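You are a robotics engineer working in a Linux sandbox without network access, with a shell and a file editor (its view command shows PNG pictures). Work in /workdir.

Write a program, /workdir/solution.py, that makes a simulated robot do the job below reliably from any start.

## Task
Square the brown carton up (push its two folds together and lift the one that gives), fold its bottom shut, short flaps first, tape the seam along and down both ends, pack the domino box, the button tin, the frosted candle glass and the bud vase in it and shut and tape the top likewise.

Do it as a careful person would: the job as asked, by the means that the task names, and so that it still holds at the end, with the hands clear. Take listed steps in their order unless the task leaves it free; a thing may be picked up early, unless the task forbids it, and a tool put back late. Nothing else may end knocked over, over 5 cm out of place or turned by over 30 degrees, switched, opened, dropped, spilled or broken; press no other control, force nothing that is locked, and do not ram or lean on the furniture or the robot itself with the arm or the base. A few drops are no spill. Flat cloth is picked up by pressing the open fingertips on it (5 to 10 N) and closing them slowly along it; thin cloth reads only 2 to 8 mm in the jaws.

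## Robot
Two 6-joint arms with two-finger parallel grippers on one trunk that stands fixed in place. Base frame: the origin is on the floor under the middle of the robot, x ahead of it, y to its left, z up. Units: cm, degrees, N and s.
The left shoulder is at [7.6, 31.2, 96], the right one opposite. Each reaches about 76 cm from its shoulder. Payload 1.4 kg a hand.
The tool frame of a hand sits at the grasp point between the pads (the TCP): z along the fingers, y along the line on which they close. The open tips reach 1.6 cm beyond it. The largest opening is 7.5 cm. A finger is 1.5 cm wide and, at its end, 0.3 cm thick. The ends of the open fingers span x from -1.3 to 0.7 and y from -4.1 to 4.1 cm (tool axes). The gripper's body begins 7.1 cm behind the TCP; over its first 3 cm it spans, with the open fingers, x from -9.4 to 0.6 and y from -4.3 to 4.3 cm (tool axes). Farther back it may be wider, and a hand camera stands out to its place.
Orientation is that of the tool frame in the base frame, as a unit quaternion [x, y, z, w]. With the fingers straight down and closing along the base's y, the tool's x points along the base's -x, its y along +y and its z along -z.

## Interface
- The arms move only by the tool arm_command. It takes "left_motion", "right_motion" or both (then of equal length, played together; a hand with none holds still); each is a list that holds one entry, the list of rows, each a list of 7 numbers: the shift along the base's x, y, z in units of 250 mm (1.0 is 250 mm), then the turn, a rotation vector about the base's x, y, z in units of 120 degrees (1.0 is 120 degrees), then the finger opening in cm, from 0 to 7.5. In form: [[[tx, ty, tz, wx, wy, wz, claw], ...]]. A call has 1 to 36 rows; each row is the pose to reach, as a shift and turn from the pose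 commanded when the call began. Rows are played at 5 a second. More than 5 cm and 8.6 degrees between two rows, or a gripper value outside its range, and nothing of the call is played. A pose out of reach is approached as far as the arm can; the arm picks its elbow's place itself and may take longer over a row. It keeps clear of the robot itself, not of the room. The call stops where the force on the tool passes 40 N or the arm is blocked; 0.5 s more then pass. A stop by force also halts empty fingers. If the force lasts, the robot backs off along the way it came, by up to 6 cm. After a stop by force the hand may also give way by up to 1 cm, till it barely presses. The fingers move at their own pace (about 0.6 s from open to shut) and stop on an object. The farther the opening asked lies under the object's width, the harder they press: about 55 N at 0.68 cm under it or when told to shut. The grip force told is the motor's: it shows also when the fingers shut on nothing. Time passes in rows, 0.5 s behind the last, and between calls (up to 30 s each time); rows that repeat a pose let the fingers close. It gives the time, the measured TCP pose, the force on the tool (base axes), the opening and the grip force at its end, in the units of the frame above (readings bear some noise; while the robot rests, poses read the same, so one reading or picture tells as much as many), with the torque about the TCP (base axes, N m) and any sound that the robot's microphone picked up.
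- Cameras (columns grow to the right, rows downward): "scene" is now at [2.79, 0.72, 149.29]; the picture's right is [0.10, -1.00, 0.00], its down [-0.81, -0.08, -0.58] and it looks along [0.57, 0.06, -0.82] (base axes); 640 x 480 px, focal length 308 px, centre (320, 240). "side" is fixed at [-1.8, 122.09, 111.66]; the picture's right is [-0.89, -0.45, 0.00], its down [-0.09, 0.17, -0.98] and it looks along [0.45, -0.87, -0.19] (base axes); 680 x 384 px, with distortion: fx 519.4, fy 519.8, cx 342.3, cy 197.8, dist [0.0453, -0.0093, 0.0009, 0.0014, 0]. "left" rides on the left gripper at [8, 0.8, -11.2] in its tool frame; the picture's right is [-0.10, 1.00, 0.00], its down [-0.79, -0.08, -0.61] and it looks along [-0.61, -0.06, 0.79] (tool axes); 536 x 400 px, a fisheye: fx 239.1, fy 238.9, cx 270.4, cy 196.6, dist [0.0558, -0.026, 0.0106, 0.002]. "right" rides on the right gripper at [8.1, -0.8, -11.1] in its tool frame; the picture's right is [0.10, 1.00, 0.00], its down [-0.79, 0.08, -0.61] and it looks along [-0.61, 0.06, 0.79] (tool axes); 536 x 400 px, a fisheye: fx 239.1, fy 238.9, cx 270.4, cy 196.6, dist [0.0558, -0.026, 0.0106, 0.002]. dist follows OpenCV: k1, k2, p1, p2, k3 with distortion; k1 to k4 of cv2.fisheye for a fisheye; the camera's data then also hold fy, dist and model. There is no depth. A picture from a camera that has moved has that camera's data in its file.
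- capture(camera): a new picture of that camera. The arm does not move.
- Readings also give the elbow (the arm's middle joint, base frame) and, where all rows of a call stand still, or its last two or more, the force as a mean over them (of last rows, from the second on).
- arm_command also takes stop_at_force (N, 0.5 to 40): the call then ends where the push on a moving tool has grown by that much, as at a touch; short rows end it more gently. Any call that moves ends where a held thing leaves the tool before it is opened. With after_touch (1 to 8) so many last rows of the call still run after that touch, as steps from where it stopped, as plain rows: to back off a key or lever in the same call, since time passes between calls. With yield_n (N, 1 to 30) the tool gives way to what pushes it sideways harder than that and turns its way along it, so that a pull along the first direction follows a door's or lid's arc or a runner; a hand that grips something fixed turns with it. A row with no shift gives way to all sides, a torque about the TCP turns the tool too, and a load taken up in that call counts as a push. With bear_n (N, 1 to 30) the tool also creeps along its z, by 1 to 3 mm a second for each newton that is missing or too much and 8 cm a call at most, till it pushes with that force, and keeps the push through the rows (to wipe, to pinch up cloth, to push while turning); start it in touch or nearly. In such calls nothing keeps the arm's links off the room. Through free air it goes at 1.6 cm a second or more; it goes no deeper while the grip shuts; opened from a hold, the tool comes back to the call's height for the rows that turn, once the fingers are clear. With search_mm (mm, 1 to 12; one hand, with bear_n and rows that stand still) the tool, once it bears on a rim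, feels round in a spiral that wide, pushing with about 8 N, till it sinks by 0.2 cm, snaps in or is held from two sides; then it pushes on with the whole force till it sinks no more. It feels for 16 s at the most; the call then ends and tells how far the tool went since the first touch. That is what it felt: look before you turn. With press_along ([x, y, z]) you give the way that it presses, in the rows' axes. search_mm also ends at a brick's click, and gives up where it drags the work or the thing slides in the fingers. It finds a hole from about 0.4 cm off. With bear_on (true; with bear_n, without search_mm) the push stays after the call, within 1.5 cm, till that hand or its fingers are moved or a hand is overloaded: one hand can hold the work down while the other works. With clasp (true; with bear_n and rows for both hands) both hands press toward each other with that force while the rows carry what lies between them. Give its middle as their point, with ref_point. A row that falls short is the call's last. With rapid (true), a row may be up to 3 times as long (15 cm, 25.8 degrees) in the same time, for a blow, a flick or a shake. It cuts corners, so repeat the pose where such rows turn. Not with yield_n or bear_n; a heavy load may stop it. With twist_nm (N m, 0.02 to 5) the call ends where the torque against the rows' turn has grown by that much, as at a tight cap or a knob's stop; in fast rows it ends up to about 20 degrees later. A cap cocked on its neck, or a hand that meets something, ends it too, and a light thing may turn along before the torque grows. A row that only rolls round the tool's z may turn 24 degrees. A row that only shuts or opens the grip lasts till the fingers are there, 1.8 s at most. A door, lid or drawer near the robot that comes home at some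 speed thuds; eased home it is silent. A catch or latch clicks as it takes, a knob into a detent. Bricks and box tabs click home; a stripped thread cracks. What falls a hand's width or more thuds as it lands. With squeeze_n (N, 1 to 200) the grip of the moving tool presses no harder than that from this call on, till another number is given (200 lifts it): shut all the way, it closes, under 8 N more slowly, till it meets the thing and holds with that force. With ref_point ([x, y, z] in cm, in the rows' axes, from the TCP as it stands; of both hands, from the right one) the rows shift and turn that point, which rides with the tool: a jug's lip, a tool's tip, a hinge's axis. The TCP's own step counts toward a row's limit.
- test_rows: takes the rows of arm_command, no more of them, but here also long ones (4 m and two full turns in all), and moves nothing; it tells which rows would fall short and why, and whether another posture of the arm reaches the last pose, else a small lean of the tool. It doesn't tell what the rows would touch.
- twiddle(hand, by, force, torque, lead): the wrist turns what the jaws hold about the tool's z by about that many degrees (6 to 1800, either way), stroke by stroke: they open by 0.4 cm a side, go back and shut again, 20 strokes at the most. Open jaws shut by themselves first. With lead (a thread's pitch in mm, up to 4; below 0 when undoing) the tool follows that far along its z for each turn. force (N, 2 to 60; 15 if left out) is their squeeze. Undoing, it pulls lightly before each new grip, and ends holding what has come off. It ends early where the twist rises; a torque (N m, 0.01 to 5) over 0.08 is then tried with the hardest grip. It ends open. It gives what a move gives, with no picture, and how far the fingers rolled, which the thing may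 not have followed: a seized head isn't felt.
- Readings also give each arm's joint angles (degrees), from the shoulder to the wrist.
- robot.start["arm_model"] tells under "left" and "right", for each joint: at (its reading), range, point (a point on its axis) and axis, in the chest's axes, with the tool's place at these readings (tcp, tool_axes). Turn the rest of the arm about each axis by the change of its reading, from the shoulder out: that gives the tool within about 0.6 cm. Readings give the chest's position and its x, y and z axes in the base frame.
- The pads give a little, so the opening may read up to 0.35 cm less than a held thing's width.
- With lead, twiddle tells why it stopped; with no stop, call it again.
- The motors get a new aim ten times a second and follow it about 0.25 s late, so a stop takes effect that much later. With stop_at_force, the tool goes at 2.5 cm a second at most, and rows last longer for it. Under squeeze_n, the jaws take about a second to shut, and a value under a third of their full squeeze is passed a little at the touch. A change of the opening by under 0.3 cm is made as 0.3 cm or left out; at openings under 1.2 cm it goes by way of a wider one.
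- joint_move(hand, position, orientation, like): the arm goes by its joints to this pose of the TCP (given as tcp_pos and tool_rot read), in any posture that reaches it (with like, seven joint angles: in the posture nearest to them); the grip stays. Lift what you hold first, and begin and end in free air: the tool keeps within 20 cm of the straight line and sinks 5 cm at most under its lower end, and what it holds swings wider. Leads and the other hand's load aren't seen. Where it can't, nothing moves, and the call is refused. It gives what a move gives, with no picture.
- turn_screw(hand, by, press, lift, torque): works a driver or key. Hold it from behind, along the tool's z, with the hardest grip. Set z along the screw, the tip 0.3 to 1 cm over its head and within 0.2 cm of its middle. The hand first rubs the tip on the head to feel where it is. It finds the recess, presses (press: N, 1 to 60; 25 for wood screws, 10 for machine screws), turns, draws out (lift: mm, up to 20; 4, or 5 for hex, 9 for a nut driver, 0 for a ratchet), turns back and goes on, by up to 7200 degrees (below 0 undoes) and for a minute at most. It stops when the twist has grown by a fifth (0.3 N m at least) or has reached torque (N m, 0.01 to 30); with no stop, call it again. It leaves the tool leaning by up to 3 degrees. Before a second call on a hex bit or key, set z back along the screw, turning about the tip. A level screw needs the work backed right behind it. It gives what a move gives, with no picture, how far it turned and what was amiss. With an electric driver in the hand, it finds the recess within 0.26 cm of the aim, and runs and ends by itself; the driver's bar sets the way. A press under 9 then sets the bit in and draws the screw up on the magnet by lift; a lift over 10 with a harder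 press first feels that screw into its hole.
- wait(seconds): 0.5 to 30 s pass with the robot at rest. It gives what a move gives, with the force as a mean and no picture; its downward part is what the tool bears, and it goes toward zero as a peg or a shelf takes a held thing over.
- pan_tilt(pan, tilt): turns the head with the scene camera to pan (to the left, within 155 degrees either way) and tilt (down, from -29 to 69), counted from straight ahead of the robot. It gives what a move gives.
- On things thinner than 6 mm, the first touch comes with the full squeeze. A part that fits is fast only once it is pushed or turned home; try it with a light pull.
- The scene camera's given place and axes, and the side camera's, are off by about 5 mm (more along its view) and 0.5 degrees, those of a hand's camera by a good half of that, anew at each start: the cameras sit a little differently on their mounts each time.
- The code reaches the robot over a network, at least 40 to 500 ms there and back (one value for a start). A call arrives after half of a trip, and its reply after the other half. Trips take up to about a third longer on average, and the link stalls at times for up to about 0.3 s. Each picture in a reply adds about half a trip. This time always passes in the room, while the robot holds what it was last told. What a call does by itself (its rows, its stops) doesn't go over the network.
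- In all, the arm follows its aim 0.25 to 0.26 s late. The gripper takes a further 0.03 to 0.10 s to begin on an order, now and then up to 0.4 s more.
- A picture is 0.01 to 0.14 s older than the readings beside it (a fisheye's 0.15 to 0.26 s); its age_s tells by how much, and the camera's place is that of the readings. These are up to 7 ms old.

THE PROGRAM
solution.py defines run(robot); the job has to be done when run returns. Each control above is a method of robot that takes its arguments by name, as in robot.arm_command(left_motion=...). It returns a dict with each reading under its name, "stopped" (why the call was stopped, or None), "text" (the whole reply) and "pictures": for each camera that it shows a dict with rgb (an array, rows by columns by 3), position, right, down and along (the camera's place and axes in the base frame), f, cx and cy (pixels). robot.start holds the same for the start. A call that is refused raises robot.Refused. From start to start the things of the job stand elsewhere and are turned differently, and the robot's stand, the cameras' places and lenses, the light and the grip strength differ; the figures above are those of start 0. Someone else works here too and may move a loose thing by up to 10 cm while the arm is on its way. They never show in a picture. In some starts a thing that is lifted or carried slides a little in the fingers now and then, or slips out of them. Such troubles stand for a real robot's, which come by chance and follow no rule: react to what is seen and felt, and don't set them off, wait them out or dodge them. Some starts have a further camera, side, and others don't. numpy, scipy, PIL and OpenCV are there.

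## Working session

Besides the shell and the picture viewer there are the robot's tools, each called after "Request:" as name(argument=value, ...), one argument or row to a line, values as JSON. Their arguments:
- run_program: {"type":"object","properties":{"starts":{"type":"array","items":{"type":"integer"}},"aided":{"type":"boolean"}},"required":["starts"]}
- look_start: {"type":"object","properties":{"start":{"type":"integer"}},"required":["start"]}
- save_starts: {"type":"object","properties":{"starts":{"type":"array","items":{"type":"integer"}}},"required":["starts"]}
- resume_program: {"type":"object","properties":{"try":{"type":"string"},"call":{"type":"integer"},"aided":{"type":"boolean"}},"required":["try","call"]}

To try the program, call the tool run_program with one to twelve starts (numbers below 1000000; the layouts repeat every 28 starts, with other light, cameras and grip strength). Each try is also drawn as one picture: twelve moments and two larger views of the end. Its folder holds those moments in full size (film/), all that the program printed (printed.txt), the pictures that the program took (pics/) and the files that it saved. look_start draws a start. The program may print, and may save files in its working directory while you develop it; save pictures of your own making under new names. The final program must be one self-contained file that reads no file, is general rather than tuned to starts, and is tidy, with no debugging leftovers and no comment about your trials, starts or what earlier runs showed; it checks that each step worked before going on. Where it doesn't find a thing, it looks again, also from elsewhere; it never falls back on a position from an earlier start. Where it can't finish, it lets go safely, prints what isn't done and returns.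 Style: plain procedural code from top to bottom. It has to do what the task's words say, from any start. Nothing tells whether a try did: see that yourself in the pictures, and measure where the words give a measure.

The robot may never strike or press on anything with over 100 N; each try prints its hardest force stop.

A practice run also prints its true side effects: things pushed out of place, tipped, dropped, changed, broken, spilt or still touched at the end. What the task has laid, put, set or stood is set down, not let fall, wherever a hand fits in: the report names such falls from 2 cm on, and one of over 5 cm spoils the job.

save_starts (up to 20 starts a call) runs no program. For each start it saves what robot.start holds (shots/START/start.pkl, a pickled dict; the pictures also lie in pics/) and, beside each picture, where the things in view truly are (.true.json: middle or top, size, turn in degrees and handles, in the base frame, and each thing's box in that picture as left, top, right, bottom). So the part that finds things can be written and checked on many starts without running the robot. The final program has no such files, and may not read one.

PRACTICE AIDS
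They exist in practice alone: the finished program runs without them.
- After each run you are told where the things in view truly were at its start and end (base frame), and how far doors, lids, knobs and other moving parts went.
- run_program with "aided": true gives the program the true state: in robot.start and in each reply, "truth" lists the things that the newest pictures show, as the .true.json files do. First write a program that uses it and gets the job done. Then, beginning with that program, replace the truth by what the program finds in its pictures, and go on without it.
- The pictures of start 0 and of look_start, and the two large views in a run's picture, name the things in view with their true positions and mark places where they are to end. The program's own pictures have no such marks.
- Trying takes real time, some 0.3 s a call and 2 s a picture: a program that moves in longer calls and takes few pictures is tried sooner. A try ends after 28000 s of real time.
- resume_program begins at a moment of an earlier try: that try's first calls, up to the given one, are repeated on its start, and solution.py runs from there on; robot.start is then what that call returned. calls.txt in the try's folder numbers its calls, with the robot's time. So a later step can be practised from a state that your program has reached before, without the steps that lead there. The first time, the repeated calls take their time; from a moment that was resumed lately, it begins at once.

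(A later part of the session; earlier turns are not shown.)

```bash
cd /workdir && cat src/30_world.py src/32_vision.py
```

```text
# ---------------------------------------------------------------- what stands on the table

SIZE = {
    'domino box': (11.0, 5.0, 3.4), 'button tin': (8.5, 5.2, 3.4), 'frosted candle glass': (5.4, 5.4, 6.4),
    'bud vase': (4.8, 4.8, 7.2), 'tape gun': (30.7, 12.5, 5.8), 'tall shaker': (7.6, 3.9, 9.5),
    'short shaker': (6.0, 3.9, 5.5), 'leaflet': (1.0, 42.0, 29.7),
}
WORLD = {}      # for each thing that has been found: its middle and its turn
EDGES = {}      # the table's near, right and left edge
PACKED = []     # the things that are in the carton
PLACES = {}     # where the carton is to be for each kind of work
CARTON = {}     # how the carton was last seen

# How the carton's axes (across, along, toward the end being worked on) lie in each of its stances.
LYING = np.column_stack([Z, Y, -X])
STANDING = np.eye(3)
ON_END = np.column_stack([-Y, Z, -X])
FLAT = 88.7     # the shear of the flat carton


def block_of(name):
    (middle, turn), size = WORLD[name], vec(*SIZE[name])
    axes = rot(Z, turn) @ rot(Y, 30 * (name == 'leaflet'))
    return vec(*middle[:2], TABLE) + axes[:, 2] * size[2] / 2, axes, size / 2


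def is_round(name):
    return SIZE[name][0] == SIZE[name][1]


def inside_table(p):
    return np.min([p[0] - EDGES['near'], p[1] - EDGES['right'], EDGES['left'] - p[1]], axis=0)


# ---------------------------------------------------------------- seeing

# Redness and blueness against the table's green, the least and the most brightness, and the spread of the hue.
COLOURS = {
    'card': (0.415, -0.12, -2.0, 1.2, 0.05), 'red': (1.1, 0.0, -1.5, 1.0, 0.15), 'blue': (-0.1, 0.55, -1.5, 0.8, 0.2),
    'orange': (0.65, -0.52, -1.2, 0.8, 0.13), 'grey': (0.19, 0.17, -0.45, 1.0, 0.04), 'beige': (0.21, 0.07, -0.2, 0.7, 0.04),
    'white': (0.24, 0.12, 0.55, 2.0, 0.08),
}
GREEN = {}      # the table's colour in each camera
OFFSET = np.zeros(3)    # what is to be added to places seen by the scene camera to get the arms' places


def project(pic, points):
    """The pixels at which a picture shows these points."""
    x, y, z = np.moveaxis((points - pic['position']) @ pic['axes'], -1, 0)
    if pic.get('model') == 'fisheye':
        r = np.hypot(x, y) + 1e-9
        a = np.minimum(np.arctan2(r, z), 1.6)
        scale = a * np.polyval([*pic['dist'][3::-1], 1], a * a) / r
    else:
        scale = 1 / np.maximum(z, 1e-3)
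    return np.stack([pic['cx'] + pic['f'] * x * scale, pic['cy'] + pic['f'] * y * scale], -1)


def read_picture(camera, pic):
    """Adds to a picture each pixel's redness, blueness and brightness against the table's."""
    logs = np.log(cv2.GaussianBlur(pic['rgb'].astype(np.float32), (0, 0), 0.7) + 4)
    red, green, blue = np.moveaxis(logs, -1, 0)
    table = (red - green < -0.08) & (np.abs(blue - green + 0.15) < 0.2) & (green > 3.5)
    if table.sum() > 4000 or camera not in GREEN:
        GREEN[camera] = np.median(logs[table], axis=0) if table.any() else np.log(vec(76, 92, 79))
    red, green, blue = np.moveaxis(logs - GREEN[camera].astype(np.float32), -1, 0)
    return dict(pic, tints=np.dstack([red - green, blue - green, (red + green + blue) / 3, np.ones_like(red)]),
                cx=pic['cx'] - 0.5, cy=pic['cy'] - 0.5,
                axes=np.column_stack([pic['right'], pic['down'], pic['along']]),
                position=vec(*pic['position']) + OFFSET * (camera == 'scene'))


def picture(camera):
    return read_picture(camera, call('capture', camera=camera)['pictures'][camera])


def likeness(tints, colour):
    """For each pixel: 1 where it has the colour, -1 where it shows the table, 0 where it shows something else."""
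    u, v, dim, bright, spread = COLOURS[colour]
    redness, blueness, light, free = np.moveaxis(tints, -1, 0)
    part = (redness * u + blueness * v) / (u * u + v * v)
    astray = np.hypot(redness - np.clip(part, -0.3, 1.35) * u, blueness - np.clip(part, -0.3, 1.35) * v)
    fits = np.clip(2 - astray / np.maximum(spread * part, 0.06), 0, 1) * np.where(part < 0.5, light < 0.4, (light > dim) & (light < bright))
    return np.clip(4 * part - 2, -1, 1) * fits * free


def from_above(pic, image, level, step=1.0):
    """The image laid on a level over the table, with the place of each of its cells."""
    places = np.stack([*np.mgrid[14:100:step, -78:64:step], np.full(np.mgrid[14:100:step, -78:64:step][0].shape, level)], -1)
    pixels = project(pic, places).astype(np.float32)
    return cv2.remap(image.astype(np.float32), pixels[..., 0], pixels[..., 1], cv2.INTER_LINEAR), places


def zoomed(pic, points, margin, size):
    """The part of a picture that shows these points and a margin around them, enlarged to a given size."""
    pixels = project(pic, np.vstack([points + margin * way for way in (X, -X, Y, -Y)]))
    low, high = np.maximum(pixels.min(0), -50), np.minimum(pixels.max(0), 700)
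    scale = size / max((high - low).max(), 10)
    shape = np.maximum((high - low) * scale, 4).astype(int)
    tints = cv2.warpAffine(pic['tints'], np.column_stack([np.eye(2), -low]) * scale, tuple(shape.tolist()))
    return dict(pic, tints=tints, f=pic['f'] * scale, cx=(pic['cx'] - low[0]) * scale, cy=(pic['cy'] - low[1]) * scale)


def paint(pic, parts):
    """An image that holds in each pixel the number of the last of these convex parts that covers it."""
    labels = np.zeros(pic['tints'].shape[:2], np.uint8)
    for number, points in enumerate(parts, 1):
        hull = cv2.convexHull(np.clip(project(pic, points) * 16, -1e6, 1e6).astype(np.int32))
        cv2.fillConvexPoly(labels, hull, number, shift=4)
    return labels


def climb(worth, start, steps, rounds=4):
    """Changes numbers by ever smaller steps for as long as their worth grows."""
    best, value = np.array(start, float), worth(start)
    for level in range(rounds):
        for _ in range(8):
            before = value
            for change in np.diag(steps)[np.nonzero(steps)] / 2 ** level:
                for trial in (best + change, best - change):
                    new = worth(trial)
                    if new > value:
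                        best, value = trial, new
                        break
            if value == before:
                break
    return best, value


def brick(size, middle):
    return np.array(list(itertools.product((-0.5, 0.5), repeat=3))) * size + middle


def rounded(*rings, middle=(0, 0)):
    """Points on level rings (radius, height)."""
    return np.array([(middle[0] + r * cos(a), middle[1] + r * sin(a), z) for r, z in rings for a in range(0, 360, 20)])


def shape_of(name):
    """The coloured convex parts of a thing, as it stands on the table."""
    length, width, height = SIZE[name]
    if name == 'tape gun':
        return [('red', brick((12.6, 2.0, 3.6), (-9.0, -1.75, 2.9))), ('orange', rounded((5.3, 0.6), (5.3, 5.4), middle=(3.5, 0.8))),
                ('red', rounded((3.4, 5.6), middle=(3.5, 0.8)))]
    if name == 'bud vase':
        return [('orange', rounded((1.7, 0), (2.4, 1.5), (2.4, 3.0), (1.3, 5.0))), ('orange', rounded((1.2, 5.0), (1.4, 7.1)))]
    if name == 'frosted candle glass':
        return [('grey', rounded((2.2, 0.6), (2.75, 6.6)))]
    if name == 'leaflet':
        return [('white', brick((0, width, height), (0, 0, height / 2)) @ rot(Y, 30).T)]
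    if 'shaker' in name:
        return [('beige', np.vstack([rounded((1.6, 0.3), (2.2, height - 0.4), middle=(end * (length / 2 - 1.7), 0)) for end in (1, -1)]))]
    return [('red' if name == 'domino box' else 'blue', brick(SIZE[name], (0, 0, height / 2)))]


def placed(shape, x, y, turn):
    return [points @ rot(Z, turn).T + vec(x, y, TABLE) for _, points in shape]


def fit_thing(pic, name, place, turns=(0,), reach=4.0):
    """Fits a thing's outline near a place. Gives how well it shows there (1 at best), and its place."""
    shape = shape_of(name)
    starts = [vec(*place[0][:2], place[1] + turn) for turn in turns]
    view = zoomed(pic, np.vstack([part for start in starts for part in placed(shape, *start)]), reach, 150)
    maps = [likeness(view['tints'], colour) for colour, _ in shape]

    def worth(numbers):
        labels = paint(view, placed(shape, *numbers))
        return sum(like[labels == number].sum() for number, like in enumerate(maps, 1))
    steps = vec(1.6, 1.6, 0 if is_round(name) else 12)
    best = max((climb(worth, start, steps, 2) for start in starts), key=lambda found: found[1])[0]
    best, value = climb(worth, best, steps / 4, 3)
    inside = paint(view, placed(shape, *best)) > 0
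    rim = ndimage.binary_dilation(inside, iterations=8) & ~ndimage.binary_dilation(inside, iterations=3)
    spill = np.clip(np.max(maps, axis=0), 0, 1)[rim].mean() if rim.any() else 1
    return value / max(inside.sum(), 200) - spill, (best[:2], best[2])


def find_thing(pic, name):
    """Tries the likeliest spots on the table for a thing. Gives how well it shows at the best one, and its place."""
    colour, points = shape_of(name)[name == 'tape gun']
    middle = points.mean(0)
    like, places = from_above(pic, likeness(pic['tints'], colour), TABLE + middle[2])
    blur = min(SIZE[name][1] / 3, 8)
    blobs = ndimage.gaussian_filter(np.maximum(like, 0), blur) - ndimage.gaussian_filter(np.maximum(like, 0), 2 * blur)
    peaks = (blobs == ndimage.maximum_filter(blobs, 5)) & (inside_table(np.moveaxis(places, -1, 0)) > -1)
    turns = [0] if is_round(name) or name == 'leaflet' else range(0, 360 if name == 'tape gun' else 180, 45)
    found = [fit_thing(pic, name, WORLD[name])] if name in WORLD else []
    if not found or found[0][0] < 0.65:
        for spot in places[peaks][np.argsort(-blobs[peaks])[:3]]:
            found += [fit_thing(pic, name, (spot - rot(Z, turn) @ middle, turn), reach=6) for turn in turns]
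    return max(found, key=lambda one: one[0], default=(0, None))


def claim(pic, parts):
    """Marks the pixels of something that has been found, so that they count for nothing else."""
    pic['tints'][ndimage.binary_dilation(paint(pic, parts) > 0), 3] = 0


def find_edges(pic):
    green, places = from_above(pic, np.hypot(pic['tints'][..., 0], pic['tints'][..., 1]) < 0.1, TABLE, 0.5)
    top = places[ndimage.binary_opening(green > 0.5, iterations=2)]
    if len(top) < 4000:
        raise Trouble('the table is not to be seen')
    EDGES.update(near=np.percentile(top[:, 0], 0.3), right=np.percentile(top[:, 1], 0.2), left=np.percentile(top[:, 1], 99.8))


def carton_panels(numbers):
    """The corners of the carton's walls and flaps, and its middle, for x, y, turn, shear and four flap angles."""
    x, y, turn, shear, *flaps = numbers
    across, along = 7.67 * vec(cos(shear), sin(shear), 0), 11.17 * Y
    panels = []
    for middle, half, height, angle in zip((across, -across, along, -along), (along, along, across, across), (5.1, 5.1, 4.7, 4.7), flaps):
        out = unit(np.cross(half, Z))
        out *= np.sign(out @ middle)
        middle, narrow = middle + 0.17 * out, half - 0.2 * unit(half)
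        low, high = middle - height * Z, middle + height * Z
        rim = high + 7.5 * (cos(angle) * Z - sin(angle) * out)
        foot = low - 7.5 * (out if CARTON['shut'] else Z)
        panels += [(low - half, low + half, high + half, high - half), (high - narrow, high + narrow, rim + narrow, rim - narrow),
                   (low - narrow, low + narrow, foot + narrow, foot - narrow)]
    panels = np.array(panels) @ (rot(Z, turn) @ CARTON['stance']).T
    mid = vec(x, y, TABLE - panels[..., 2].min())
    return panels + mid, mid


def carton_numbers():
    return vec(*CARTON['mid'][:2], CARTON['turn'], CARTON['shear'], *CARTON['flaps'])


def fit_carton(pic, start, steps, reach=5.0):
    """Fits the carton's outline and the edges between its panels. Gives how well it shows (1 at best), and its numbers."""
    view = zoomed(pic, carton_panels(start)[0].reshape(-1, 3), reach, 260)
    card, tape = likeness(view['tints'], 'card'), likeness(view['tints'], 'orange')
    like = np.where(tape > 0, np.maximum(tape, card), card)
    if 'leaflet' in WORLD:
        behind = paint(view, placed(shape_of('leaflet'), *WORLD['leaflet'][0], WORLD['leaflet'][1])) > 0
        like[behind] -= np.maximum(likeness(view['tints'], 'white'), 0)[behind] + 0.2 * (like[behind] <= 0)
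    weight, light = np.maximum(card, 0), np.clip(view['tints'][..., 2], -0.4, 0.7)
    layers = [(like - 8 * weight * light ** 2).ravel(), weight.ravel(), (weight * light).ravel()]

    def labels(numbers):
        panels = carton_panels(numbers)[0]
        middles = panels.mean(1)
        return paint(view, panels[np.argsort(middles[:, 2] - np.linalg.norm(middles - pic['position'], axis=1))])

    def worth(numbers):
        each = labels(numbers).ravel()
        gain, area, total = (np.bincount(each, layer, 13)[1:] for layer in layers)
        return gain.sum() + 8 * (total ** 2 / (area + 1e-3)).sum() - 3 * np.abs((numbers - start)[3:]).sum()
    best = climb(worth, start, steps * (np.arange(8) < 3), 2)[0]
    best = climb(worth, best, steps * np.where(np.arange(8) < 3, 0.5, 1), 5)[0]
    inside = labels(best) > 0
    rim = ndimage.binary_dilation(inside, iterations=8) & ~ndimage.binary_dilation(inside, iterations=3)
    return like[inside].sum() / max(inside.sum(), 200) - 2 * np.maximum(like, 0)[rim].mean(), best


def keep_carton(numbers):
    panels, mid = carton_panels(numbers)
    CARTON.update(mid=mid, turn=numbers[2], shear=numbers[3], flaps=list(numbers[4:]))
    corners = (panels.reshape(-1, 3) - mid) @ rot(Z, numbers[2])
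    WORLD['carton'] = (mid + rot(Z, numbers[2]) @ (corners.max(0) + corners.min(0)) / 2, numbers[2])
    SIZE['carton'] = tuple(np.ptp(corners, axis=0))
    return mid, rot(Z, numbers[2])


def carton_steps():
    """The first steps by which the carton's numbers are tried: those that are fixed have none."""
    flat, locked = abs(CARTON['shear']) > 80, CARTON['shut'] or max(CARTON['flaps'][2:]) > 70
    return vec(2, 2, 6, 0 if flat or locked else 6, *[12 * CARTON['stance'][2, 2]] * 4)


def see_carton(**expected):
    """Looks where the carton is, near where it should be. Gives its middle and its axes."""
    CARTON.update(expected)
    pic, start = picture('scene'), carton_numbers()
    shows, best = fit_carton(pic, start, carton_steps())
    if shows < 0.7:
        for x, y, turn in itertools.product((-6, 0, 6), (-6, 0, 6), (-20, 0, 20)):
            shows, best = max((shows, best), fit_carton(pic, start + vec(x, y, turn, 0, 0, 0, 0, 0), carton_steps()), key=lambda one: one[0])
            if shows > 0.75:
                break
    if shows < 0.5:
        raise Trouble('the carton is not as it should be')
    return keep_carton(best)


def find_flat(pic):
    """Finds the flat carton. Its bottom flaps are those that leave the short wall on the left in the upper layer."""
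    like, places = from_above(pic, likeness(pic['tints'], 'card'), TABLE + 0.7, 0.5)
    patches = ndimage.label(ndimage.binary_opening(like > 0.3, iterations=3) & (inside_table(np.moveaxis(places, -1, 0)) > -2)
                            & (places[..., 0] < EDGES['near'] + 60))[0]
    if not patches.any():
        return False
    middle, size, turn = cv2.minAreaRect(places[patches == np.bincount(patches.ravel())[1:].argmax() + 1][:, :2].astype(np.float32))
    CARTON.update(stance=LYING, shut=False, shear=-FLAT, flaps=[0, 0, 0, 0])
    shows, best = fit_carton(pic, vec(*middle, wrap(turn + 90 * (size[0] > size[1]), 180), -FLAT, 0, 0, 0, 0), carton_steps())
    mid, A = keep_carton(best)
    spots = mid + 0.3 * Z + np.arange(-11, 11.1, 0.5)[:, None, None] * A[:, 0] + np.arange(-6, 6.01, 0.1)[:, None] * A[:, 1]
    pixels = project(pic, spots).astype(np.float32)
    light = cv2.remap(pic['tints'][..., 2], pixels[..., 0], pixels[..., 1], cv2.INTER_LINEAR).mean(0)
    groove = (light[:-14] + light[14:]) / 2 - light[7:-7]
    if groove[:40].max() > groove[-40:].max():
        keep_carton(best + vec(0, 0, wrap(best[2] + 180) - best[2], 0, 0, 0, 0, 0))
    print('flat', shows, groove[:40].max() * 100, groove[-40:].max() * 100)
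    return shows > 0.7


def look():
    """Finds all that stands on the table. Gives the names of the things that show well."""
    pic, shown = picture('scene'), []
    if not EDGES:
        find_edges(pic)
    for name in ('leaflet', 'carton', 'tape gun', 'domino box', 'button tin', 'bud vase', 'tall shaker', 'short shaker', 'frosted candle glass'):
        if name == 'carton':
            if CARTON or find_flat(pic):
                claim(pic, carton_panels(carton_numbers())[0])
                shown.append(name)
        elif name not in PACKED:
            shows, place = find_thing(pic, name)
            if shows > (0.35 if name == 'leaflet' else 0.45):
                WORLD[name] = (place[0], 0 if is_round(name) else place[1])
                claim(pic, placed(shape_of(name), *place[0], place[1]))
                shown.append(name)
    return shown


def look_for(*names):
    """Looks till these things show well, also with the head turned and the hands drawn farther back."""
    for pan, out in ((0, 0), (15, 10), (-15, 10)):
        if out:
            move(**{hand: (vec(30 - out, (42 + out) * SIDE[hand], 108), leaning(X, 10), AIM[hand][2]) for hand in SIDE})
            call('pan_tilt', pan=pan, tilt=55)
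        missing = set(names) - set(look())
        if out:
            call('pan_tilt', pan=0, tilt=55)
        if not missing:
            return
    raise Trouble('not found: ' + ', '.join(missing))


def calibrate():
    """Shows the scene camera both hands' fingertips, to learn how far off it sees things."""
    middle = vec(*PLACES['folding'], TABLE + 13)
    ways = {hand: tips_at(hand, middle + 8 * SIDE[hand] * Y, leaning(-SIDE[hand] * Y, 42), 5) for hand in SIDE}
    move(**{hand: swing(hand, (ways[hand][0] + 9 * Z, *ways[hand][1:])) + [ways[hand]] for hand in SIDE})
    pic, found = picture('scene'), []
    for hand in SIDE:
        p, R = pose(hand)
        edge = ((0.6, 1.6, 0.3), (-0.8, 1.6, 0.3), (-2.3, 0, 0.75), (-7.0, -4.8, 2.0), (0.6, -4.8, 2.0))
        fingers = [p + np.array([(x, side * (opening(hand) / 2 + y), z - 1.1) for x, z, thick in edge for y in (0, thick)]) @ R.T
                   for side in (1, -1)]
        view = zoomed(pic, p + brick((5, 5, 3), (-1, 0, 0.5)) @ R.T, 2, 200)
        redness, blueness, light, _ = np.moveaxis(view['tints'], -1, 0)
        dark = np.clip((blueness - 0.06) * 15, -1, 1) * (light < 0.5)
        off, value = climb(lambda off: dark[paint(view, [finger + vec(*off, 0) for finger in fingers]) > 0].sum(), (0, 0), vec(1, 1), 5)
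        print('calibrate', hand, off, value / max((dark > 0).sum(), 1) * 10)
        found.append(off)
    if np.linalg.norm(found[0] - found[1]) < 2.5:
        OFFSET[:2] -= 0.8 * np.mean(found, axis=0)
    move(**{hand: shifted(hand, 9 * Z) for hand in SIDE})
    rest('left', 'right')
```

```bash
cd /workdir && cat src/40_carton.py src/42_turn.py src/45_tape.py
```

```text
# ---------------------------------------------------------------- making up the carton

def drag(middle, to, spin):
    """Presses on the flat carton with both hands and slides it over the table."""
    def spot(hand, f):
        return middle + f * (to - middle) + rot(Z, (f - 0.5) * spin) @ Y * 10 * SIDE[hand]

    def hand_at(hand, f, up=0.0, down=0.0, pull=0.0):
        push = pull * unit(spot(hand, 1) - spot(hand, 0)) - down * Z
        return tips_at(hand, spot(hand, f) + (1.0 + up) * Z, leaning(rot(Z, -30 * SIDE[hand]) @ X, 22), 0, push)
    move(**{hand: swing(hand, hand_at(hand, 0, up=16)) for hand in SIDE})
    move(**{hand: hand_at(hand, 0, up=2.5) for hand in SIDE})
    move(**{hand: hand_at(hand, 0, down=6) for hand in SIDE}, speed=4)
    move(**{hand: [hand_at(hand, f, down=6, pull=5.5) for f in (0, 0.25, 0.5, 0.75, 1)] for hand in SIDE}, speed=7)
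    move(**{hand: [hand_at(hand, 1, down=4), hand_at(hand, 1, up=2), hand_at(hand, 1, up=16)] for hand in SIDE}, speed=15)


def square_up(middle, A, widths):
    """Pushes the two folds together and lifts the right one, which gives.

    The lower finger of each hand rests on the table, so the opening sets the height at which the upper one meets
    its fold."""
    along = A[:, 1]
    R = {hand: A @ rot(X, -28 * SIDE[hand]) @ DOWN for hand in SIDE}
    width = dict(zip(SIDE, widths))

    def before(hand, up):
        return tips_at(hand, middle + SIDE[hand] * (20.5 + 0.44 * width[hand]) * along + up * Z, R[hand], width[hand])

    def pushing(hand, p, push):
        return (*loaded(hand, p, R[hand], push), width[hand])

    def arc(angle):
        return right + 15 * (along * (1 - cos(angle)) + Z * sin(angle))

    def squeeze(*steps):
        move(left=[pushing('left', left, -force * along - 5 * Z) for angle, force in steps],
             right=[pushing('right', arc(angle), force * unit(left - arc(angle))) for angle, force in steps], speed=7)
        angles()
    move(**{hand: swing(hand, before(hand, 17)) for hand in SIDE})
    move(**{hand: before(hand, 2.4) for hand in SIDE})
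    move(**{hand: before(hand, -0.4) for hand in SIDE}, speed=3)
    left, right = (pose(hand)[0] for hand in SIDE)
    move(left=pushing('left', left, -along - 5 * Z),
         right=[pushing('right', right + far * along, 2.5 * along - 3 * Z) for far in (0, 4.2)], speed=4)
    left, right = (vec(*pose(hand)[0][:2], p[2]) for hand, p in zip(SIDE, (left, right)))
    squeeze((0, 12), (3, 22), (10, 22), (16, 16), (24, 13))
    squeeze((32, 11), (44, 9), (56, 7), (70, 6), (84, 5))
    squeeze((70, 2), (55, 1), (42, 0))
    move(right=[shifted('right', 4 * Z - 3 * along), shifted('right', 9 * Z - 4 * along)],
         left=[before('left', 2), before('left', 17)], speed=12)


def flap_grip(root, A, slope, lean):
    """The right hand's pose on the flap that points to the robot from root and rises by slope."""
    d = A @ rot(Y, slope) @ X
    return root - 5.0 * d, frame(d * cos(lean) + A[:, 1] * sin(lean), d)


def stand_up(root, A, end):
    """Pinches the upper bottom flap of the lying carton and stands it bottom up. The hand keeps its hold.

    The wrist cannot come level with the flap, so the hand rises while it shuts and the carton tilts into its grip."""
    B, R = A @ rot(Y, 42), flap_grip(root, A, 42, 45)[1]

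    def under(ahead, up, width):
        return root + A @ vec(ahead - 7.5, 0, up) + B @ vec(2.8, 0, width / 2), R, width
    move(right=swing('right', under(-6, 9, 7.5)))
    move(right=[under(-5.5, 0.7, 7.5), under(0.3, 0.3, 7.5), under(0.3, 0.5, 4.4)], speed=7); angles()
    move(right=[under(1.5, 3.5, 3.2), under(2.7, 6.5, 2.2), under(4, 9.5, 0), under(5, 12.5, 0)], speed=8, squeeze_n=200); angles()
    if opening('right') < 0.12:
        raise Trouble('the flap was missed')
    move(right=[(*flap_grip(vec(*root[:2], TABLE + 22), A, 65, 45), 0), (*flap_grip(end + vec(-5, 0, 5), np.eye(3), 90, 45), 0),
                (*flap_grip(end + vec(-1, 0, 3), np.eye(3), 95, 45), 0)], speed=8, turn=30); angles()
    move(right=[(*flap_grip(end + by, np.eye(3), slope, 45), 0) for by, slope in ((vec(-1, 0, 1), 95), (-0.3 * Z, 92))], speed=4); angles()


# ---------------------------------------------------------------- folding flaps

def hinge(mid, A, side):
    """The middle of an upper flap's crease, and the way out from it."""
    return mid + A @ (side * vec(7.67, 11.17, 0)) + Z * (5.1 if side[0] else 4.7), A @ side


def astride(hand, root, out, toward, lean, width, up=5.0, roll=0.0, push=(0, 0, 0)):
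    """The pose with a finger on either side of a standing flap, rolled inward about its crease."""
    Q = rot(np.cross(out, Z), roll)
    return tips_at(hand, root + up * Q[:, 2], Q @ leaning(toward, lean), width, push)


def facing(hand, root, out, inward, up, lean, sideways=0.0, down=0.0, width=4.0):
    """The pose of a hand that comes from outside a wall, with its fingertips so far inward and up from the crease."""
    return tips_at(hand, root - inward * out + up * Z, leaning(-out, lean), width, -sideways * out - down * Z)


def on_flap(hand, root, out, angle, lean, force, width=4.0):
    """The pose with the fingertips on a flap that is folded in by angle."""
    c, s = cos(angle), sin(angle)
    return facing(hand, root, out, 5.5 * s - 0.5 * c, 5.5 * c + 0.5 * s, lean, force * c, force * s, width)


def bend_walls(mid, shear):
    """With the right hand still on the far flap: takes the near one, and bends the walls over so that they stay open."""
    def holds(shear, force=0.0, width=0.0, up=5.0):
        across, push = 7.67 * rot(Z, shear) @ X, force * rot(Z, shear) @ Y
        return dict(left=astride('left', mid - across + vec(0, 6, 5.1), -X, -Y, 42, width, up, push=-push),
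                    right=(*loaded('right', *flap_grip(mid + across + 4.9 * Z, np.eye(3), 91, 45), push), 0))
    move(left=swing('left', holds(shear, 0, 7.5, 11)['left']))
    move(left=holds(shear, 0, 7.5, 4.5)['left'], speed=8)
    grip('left', 0, 200); angles()
    for steps in (((-30, 2), (-10, 3), (10, 4), (28, 5), (45, 5)), ((30, 2), (15, 0), (0, 0))):
        move(**{hand: [holds(*step, up=4.5)[hand] for step in steps] for hand in SIDE}, speed=5); angles()
    grip('left', 5)
    move(left=holds(0, 0, 5, 12)['left'], speed=10); angles()


def fold_first(mid):
    """With the right hand still on the far flap: sets the walls square, and folds the left flap, which keeps them so."""
    root, out = hinge(mid, np.eye(3), Y)
    flap = ('left', root + 1.5 * X, out, X, 44)
    ajar = ('left', root + 1.5 * X + 2 * out, out, X, 44, 7.5)
    move(left=swing('left', astride(*ajar, up=12)))
    move(left=astride(*ajar), speed=10)
    move(left=[astride(*flap, 4), astride(*flap, 2)], speed=4)
    grip('left', 0, 40); angles()
    move(left=[astride(*flap, 0, roll=roll) for roll in (13, 26, 38, 48)], speed=6, turn=25); angles()
    move(left=[astride(*flap, 0, roll=22), astride(*flap, 4, roll=20), astride(*flap, 4, up=12, roll=10)], speed=8); angles()
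    move(left=[facing('left', root + 3.5 * X, out, 0, 11, 45, width=0), facing('left', root + 3.5 * X, out, 0.7, 6, 45, width=0)])
    move(left=facing('left', root + 6.8 * X, out, 1.0, 5.8, 45, width=0), speed=5); angles()
    steps = ((30, 45, 2, 6.7), (45, 45, 3, 6.4), (60, 42, 4, 5.8), (75, 40, 4, 5), (92, 38, 4, 4), (110, 33, 4, 3))
    for angle, lean, force, far in steps:
        move(left=on_flap('left', root + far * X, out, angle, lean, force, 0), speed=5); angles()
    move(left=[on_flap('left', root + 3 * X, out, 60, 40, 0, 0), facing('left', root, out, -3, 10, 45)], speed=12); angles()


def fold(hand, mid, A, side, lean=42):
    """Pushes a flap over with one hand while the other, at this lean, backs the opposite wall."""
    other, (root, out), wall = OTHER[hand], hinge(mid, A, side), hinge(mid, A, -side)
    above, beside = facing(other, *wall, -4.5, 11, lean, width=6), facing(other, *wall, -3, -1.2, lean, width=6)
    move(**{hand: swing(hand, facing(hand, root, out, -6, 11, 25)), other: swing(other, above)})
    move(**{hand: facing(hand, root, out, -5.5, 5.4, 20), other: beside})
    steps = ((-2.2, 5, 18, 1, 0), (-1, 5, 18, 5, 1), (0.5, 5, 18, 7, 2), (2, 5, 20, 7, 3), (3.5, 4, 28, 6, 5),
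             (4.8, 2.5, 35, 3, 7), (5.3, 0.3, 38, 0, 8))
    for step in steps:
        move(**{hand: facing(hand, root, out, *step), other: facing(other, *wall, -0.5, -1.2, lean, max(0.5, step[3] - 1), width=6)}, speed=5); angles()
    move(**{hand: [on_flap(hand, root, out, 50, 45, 0), facing(hand, root, out, -2, 11, 45)], other: [beside, above]}, speed=12)
    angles()


def crease_down(mid, A, left_too):
    """Bends the short flaps far down, so that they stay nearly level."""
    flaps = {hand: (hand, *hinge(mid, A, SIDE[hand] * Y)) for hand in SIDE}
    move(**{hand: swing(hand, facing(*flaps[hand], 1, 10, 40)) for hand in SIDE})
    steps = ((35, 42, 0), (60, 40, 1), (80, 38, 3), (97, 36, 4), (115, 30, 4), (135, 22, 4), (152, 15, 4))
    move(right=[on_flap(*flaps['right'], *step) for step in steps],
         left=[on_flap(*flaps['left'], *step) for step in (steps if left_too else steps[:4])], speed=6); angles()
    steps = ((110, 30, 0), (80, 36, 0), (40, 40, 0))
    move(right=[on_flap(*flaps['right'], *step) for step in steps] + [facing(*flaps['right'], -4, 12, 40)],
         left=[on_flap(*flaps['left'], *step) for step in (steps if left_too else steps[1:2] + steps[1:])] + [facing(*flaps['left'], -4, 12, 40)], speed=12); angles()


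def turn_carton(mid, A, to, B):
    """Pinches the near long flap with the left hand, and slides and turns the carton over the table."""
    def pinch(f, width, up=5.0):
        Q = turned(f * rotvec(B @ A.T)) @ A
        root, out = hinge(mid + f * (to - mid), Q, -X)
        return astride('left', root + 4 * Q[:, 1], out, -Q[:, 1], 42, width, up)
    move(left=swing('left', pinch(0, 7, 11)))
    move(left=pinch(0, 7, 4), speed=8)
    grip('left', 0, 40); angles()
    move(left=[pinch(f, 0, 4.2) for f in (0.25, 0.5, 0.75, 1)], speed=8, turn=25); angles()
    grip('left', 5); angles()
    move(left=pinch(1, 5, 12), speed=10)


def catch_short(mid, A):
    """Keeps the left flap down with one hand, and rolls the far flap in over it with the other."""
    short, (root, out) = ('left', *hinge(mid, A, Y)), hinge(mid, A, X)
    flap = ('right', root - 7.5 * A[:, 1], out, A[:, 1], 62)
    move(left=swing('left', facing(*short, 1, 10, 45)), right=swing('right', astride(*flap, 7, 11)))
    move(left=[on_flap(*short, *step) for step in ((45, 48, 0), (75, 46, 1), (88, 45, 2))], right=astride(*flap, 7, 4.5), speed=7); angles()
    grip('right', 0, 200); angles()
    for roll in (20, 40, 55, 64):
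        move(right=astride(*flap, 0, 4.5, roll, push=-3 * Z - 2 * out), speed=6, turn=25); angles()
    move(right=[astride(*flap, 0, 4.5, 36), astride(*flap, 3, 4.5, 34), astride(*flap, 3, 12, 25)], speed=8); angles()
    move(left=[on_flap(*short, 60, 45, 0), facing(*short, -3, 11, 45)], speed=10); angles()


# ---------------------------------------------------------------- turning the carton over

def on_corner(hand, at, Q, pitch, gap, push):
    """The pose with the outer pad on a long wall, so far from the point at; the other finger is before the end wall."""
    s = SIDE[hand]
    B = Q @ rot(Y, pitch) @ rot(Z, -42 * s)
    R = frame(B[:, 0], -B[:, 2])
    tip = at + s * gap * Q[:, 1]
    p = tip - 1.6 * B[:, 0] - 3.0 * s * B[:, 1]
    return (*loaded(hand, p, R, push * (0.1 * Z - s * Q[:, 1]), R.T @ (tip - p)), 6.0)


def tip_over(mid, A, to):
    """Lifts the near end of the bottom-up carton between both hands, and stands the carton on its far end."""
    Q = A @ rot(Z, -90)
    ahead = Q[:, 0]

    def go(*steps, **how):
        move(**{hand: [on_corner(hand, at, Q, *step) for at, *step in steps] for hand in SIDE}, **how)
    start, end = mid - 7.3 * ahead + 0.5 * Z, vec(*to[:2], TABLE + 18.7)
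    move(**{hand: swing(hand, on_corner(hand, start - 3 * ahead + 12 * Z, Q, 45, 11, 0)) for hand in SIDE})
    go((start - 3 * ahead + 3 * Z, 22, 10, 0), speed=12)
    go((start - 2.5 * ahead + 0.5 * Z, 16, 9.7, 0), speed=6)
    go(*[(start + 0.5 * ahead, 14, gap, push) for gap, push in ((9, 0), (7.9, 0), (7.9, 4))], speed=4); body()
    for f, up in ((0.1, 4), (0.3, 7), (0.5, 8), (0.75, 6), (1, 2.5)):
        go((start + f * (end - start) + up * Z, 14 + 76 * f, 7.9, 4.5), speed=8, turn=25); body()
    go((end - 0.5 * Z, 90, 7.9, 4), speed=4); body()
    go((end, 90, 7.9, 0), (end + Z, 90, 10, 0), (end + 9 * Z, 70, 14, 0), speed=6); body()


def set_upright(root, A, to):
    """Pinches the upper short flap of the carton that stands on its end, and sets the carton on its bottom."""
    p, R = flap_grip(root, A, 8, 35)
    back = p - 7 * R[:, 2]
    move(right=swing('right', (back + 6 * Z, R, 7.5)))
    move(right=[(back + 0.5 * Z, R, 7.5), (p + 0.5 * Z, R, 7.5)], speed=8); body()
    grip('right', 0); body()
    B, half = rot(Z, -90), rot(Z, (bearing(A[:, 0]) - 90) / 2)
    end = vec(*to[:2], TABLE + 10.05) + 11.17 * B[:, 0]
    steps = ((root + 5 * Z, A, 20), ((root + end) / 2 + 10 * Z, half, 60), (end + 6 * Z, B, 95))
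    for step in steps:
        move(right=(*flap_grip(*step, 35), 0), speed=8, turn=30); body()
    move(right=(*flap_grip(end - 0.4 * Z, B, 92, 35), 0), speed=4); body()
    grip('right', 4)
    move(right=shifted('right', 8 * Z), speed=10); body()


# ---------------------------------------------------------------- the tape gun

# Points in the gun's own axes: toward its nose, toward its roll, and up as it lies on the table.
BUTT = vec(-8.5, -1.72, -0.7)
HANDLE = vec(-5.3, -1.72, -0.7)
BALANCE = vec(3.0, -0.5, 0)
ROLLER = vec(14.1, -5.1, 0)
WORKING = rot(Y, -10) @ DOWN @ rot(Z, 180)      # the tool's axes in the working grip
GUN_LEVEL = TABLE + 2.6


def gun_grasp(place, point, axes):
    B = rot(Z, place[1])
    return vec(*place[0][:2], GUN_LEVEL) + B @ point, B @ axes


def lift_gun(point, axes):
    p, R = gun_grasp(WORLD['tape gun'], point, axes)
    move(right=swing('right', hover('right', p, R, 6.5)) + [(p + 5 * Z, R, 6.5)])
    snap('right')
    move(right=(p, R, 6.5), speed=5)
    print('gun width', grip('right', 0, 200)); tell('gun')
    LOAD['right'] = (5.5, axes.T @ (BALANCE - point))
    move(right=[(p + up * Z, R, 0) for up in (0.5, 4)], speed=6); tell('gun')


def lay_gun(place, point, axes):
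    p, R = gun_grasp(place, point, axes)
    move(right=(p + 3 * Z, R, 0), speed=10, turn=30)
    move(right=(p, R, 0), speed=4); tell('gun')
    LOAD['right'] = EMPTY
    move(right=(p, R, 0))
    grip('right', 6.5)
    move(right=[(p + 6 * Z, R, 6.5), hover('right', p, R, 6.5)], speed=15); tell('gun')
    WORLD['tape gun'] = place


def gun_at(mid, A, spot, tilt, ahead=0.0, down=0.0):
    """The pose with the roller at a spot (across, along, up) of the carton, pushing along the seam and down."""
    nose, roll = A @ vec(0, -cos(tilt), -sin(tilt)), A @ vec(0, -sin(tilt), cos(tilt))
    B = np.column_stack([nose, roll, np.cross(nose, roll)])
    push = ahead * A[:, 1] - down * Z
    return (*loaded('right', mid + A @ spot + B @ (HANDLE - ROLLER), B @ WORKING, push, WORKING.T @ (ROLLER - HANDLE)), 0)


def roller_now(mid, A):
    p, R = pose('right')
    return A.T @ (p + R @ WORKING.T @ (ROLLER - HANDLE) - mid)


def roller_astray(mid, A):
    """How far across the carton the scene camera sees the taped roller from where the arm's readings put it."""
    pic, (p, R) = picture('scene'), pose('right')
    roller = p + (rounded((1.35, -2.4), (1.35, 2.4)) + ROLLER - HANDLE) @ (R @ WORKING.T).T
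    view = zoomed(pic, roller, 4, 200)
    like = likeness(view['tints'], 'orange') - 0.5 * np.maximum(likeness(view['tints'], 'card'), 0)

    def worth(off):
        return like[paint(view, [roller + A @ vec(off[0], 0, off[1])]) > 0].mean() - 0.03 * abs(off[1])
    off, shows = max((climb(worth, (across, 0), vec(0.8, 0.8)) for across in (-2, 0, 2)), key=lambda found: found[1])
    print('roller', off, shows * 10)
    return off[0] if shows > 0.15 else None


def pressing(mid, A, tip, out, down, width):
    """The left hand's pose on the carton's top, coming from the side out."""
    return tips_at('left', mid + A @ tip, leaning(-A @ out, 47), width, -down * Z)


def tape(mid, A):
    """Holds the flaps shut and runs the gun up the far end, along the seam and down the near end."""
    trim, aside = np.zeros(3), np.zeros(3)

    def go(along, up, tilt, ahead=0.0, down=0.0, free=(0, 0)):
        spot = vec(0, along, up) + aside
        words = move(right=gun_at(mid, A, spot + trim, tilt, ahead, down), speed=5, turn=20)
        at = roller_now(mid, A)
        trim[:] += np.clip(spot - at, -2, 2) * vec(0.4, *free) * vec(1, 0.6, 0.6)
        roll_log((along, up, tilt, ahead, down), at, trim, words)
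        return at

    def hold(along, up, down, width):
        return pressing(mid, A, vec(0, along, up), rot(Z, -24) @ Y, down, width)

    def beside(across, up, down):
        return pressing(mid, A, vec(across, -2, up), X, down, 6)
    move(right=[shifted('right', 18 * Z)], speed=12)
    move(right=swing('right', gun_at(mid, A, vec(0, -15, 14), 80)), left=swing('left', hold(6, 16, 0, 7.5)), speed=12, turn=30)
    snap('scene')
    move(left=[hold(6, 9.5, 0, 7.5), hold(6, 7.5, 10, 7.5), hold(6, 6, 16, 6), hold(6, 6, 18, 5.5)], speed=6); angles()
    go(-10.5, 8.5, 80)
    go(-10.5, 8.0, 80)
    snap('left'); snap('scene'); mark('aim')
    aside[0] = true_aside(mid, A)
    go(-15, 7, 82)
    go(-14.5, 0, 84)
    go(-14, -0.5, 84, free=(0, 1))
    at, up = go(-12.6, -0.5, 84, 7), -0.5
    while at[2] < 2.2 and up < 8:
        up += 1
        at = go(-12.6, up, 84, 7)
    while at[2] < 5.8 and up < 12:
        at = go(-12.6, up, 83, 1.5)
        up += 0.8
    for _ in range(4):
        if go(-9.6, 6.9, 80, 0, 0.5, (1, 0))[1] > -9.9:
            break
    go(-9.4, 6.7, 77, 0, 4, (1, 0))
    go(-9.2, 6.7, 75, 0, 8, (1, 0))
    go(-6, 6.7, 73, 0, 9, (1, 0))
    go(-3, 6.7, 72, 0, 9, (1, 0))
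    snap('left'); snap('scene'); mark('half')
    move(left=[hold(7, 6, 0, 5.5), hold(8, 8.5, 0, 5.5)], speed=8); angles()
    move(left=[shifted('left', 12 * A[:, 0], 6), beside(13, 10, 0)])
    move(left=[beside(6, 8, 0), beside(6, 6, 0), beside(6, 6, 22)], speed=6); angles()
    go(3, 6.7, 55, 0, 9, (1, 0))
    go(7, 6.7, 46, 0, 9, (1, 0))
    go(10.4, 6.7, 41, 0, 9, (1, 0))
    snap('scene')
    for _ in range(5):
        if go(12.8, 6.7, 40, 0, 2, (1, 0))[1] > 12.5:
            break
    for _ in range(5):
        if go(12.8, 3.8, 38, free=(0, 1))[2] < 4.4:
            break
    go(12.6, 3.6, 38, -7, 0, (0, 1))
    for up in (1.5, 0.2, 0.2, 0.2):
        if go(12.6, up, 41, -7, 0, (0, 1))[2] < 0.7:
            break
    for tilt in (46, 51):
        go(12.6, 0.3, tilt, -6)
    trim[:] = 0
    go(16, 2, 50)
    move(right=[gun_at(mid, A, vec(0, 17, 13), 55), gun_at(mid, A, vec(-22, 12, 16), 55)], speed=12)
    move(left=[beside(6, 6, 0), beside(9, 14, 0)], speed=8); angles()
```

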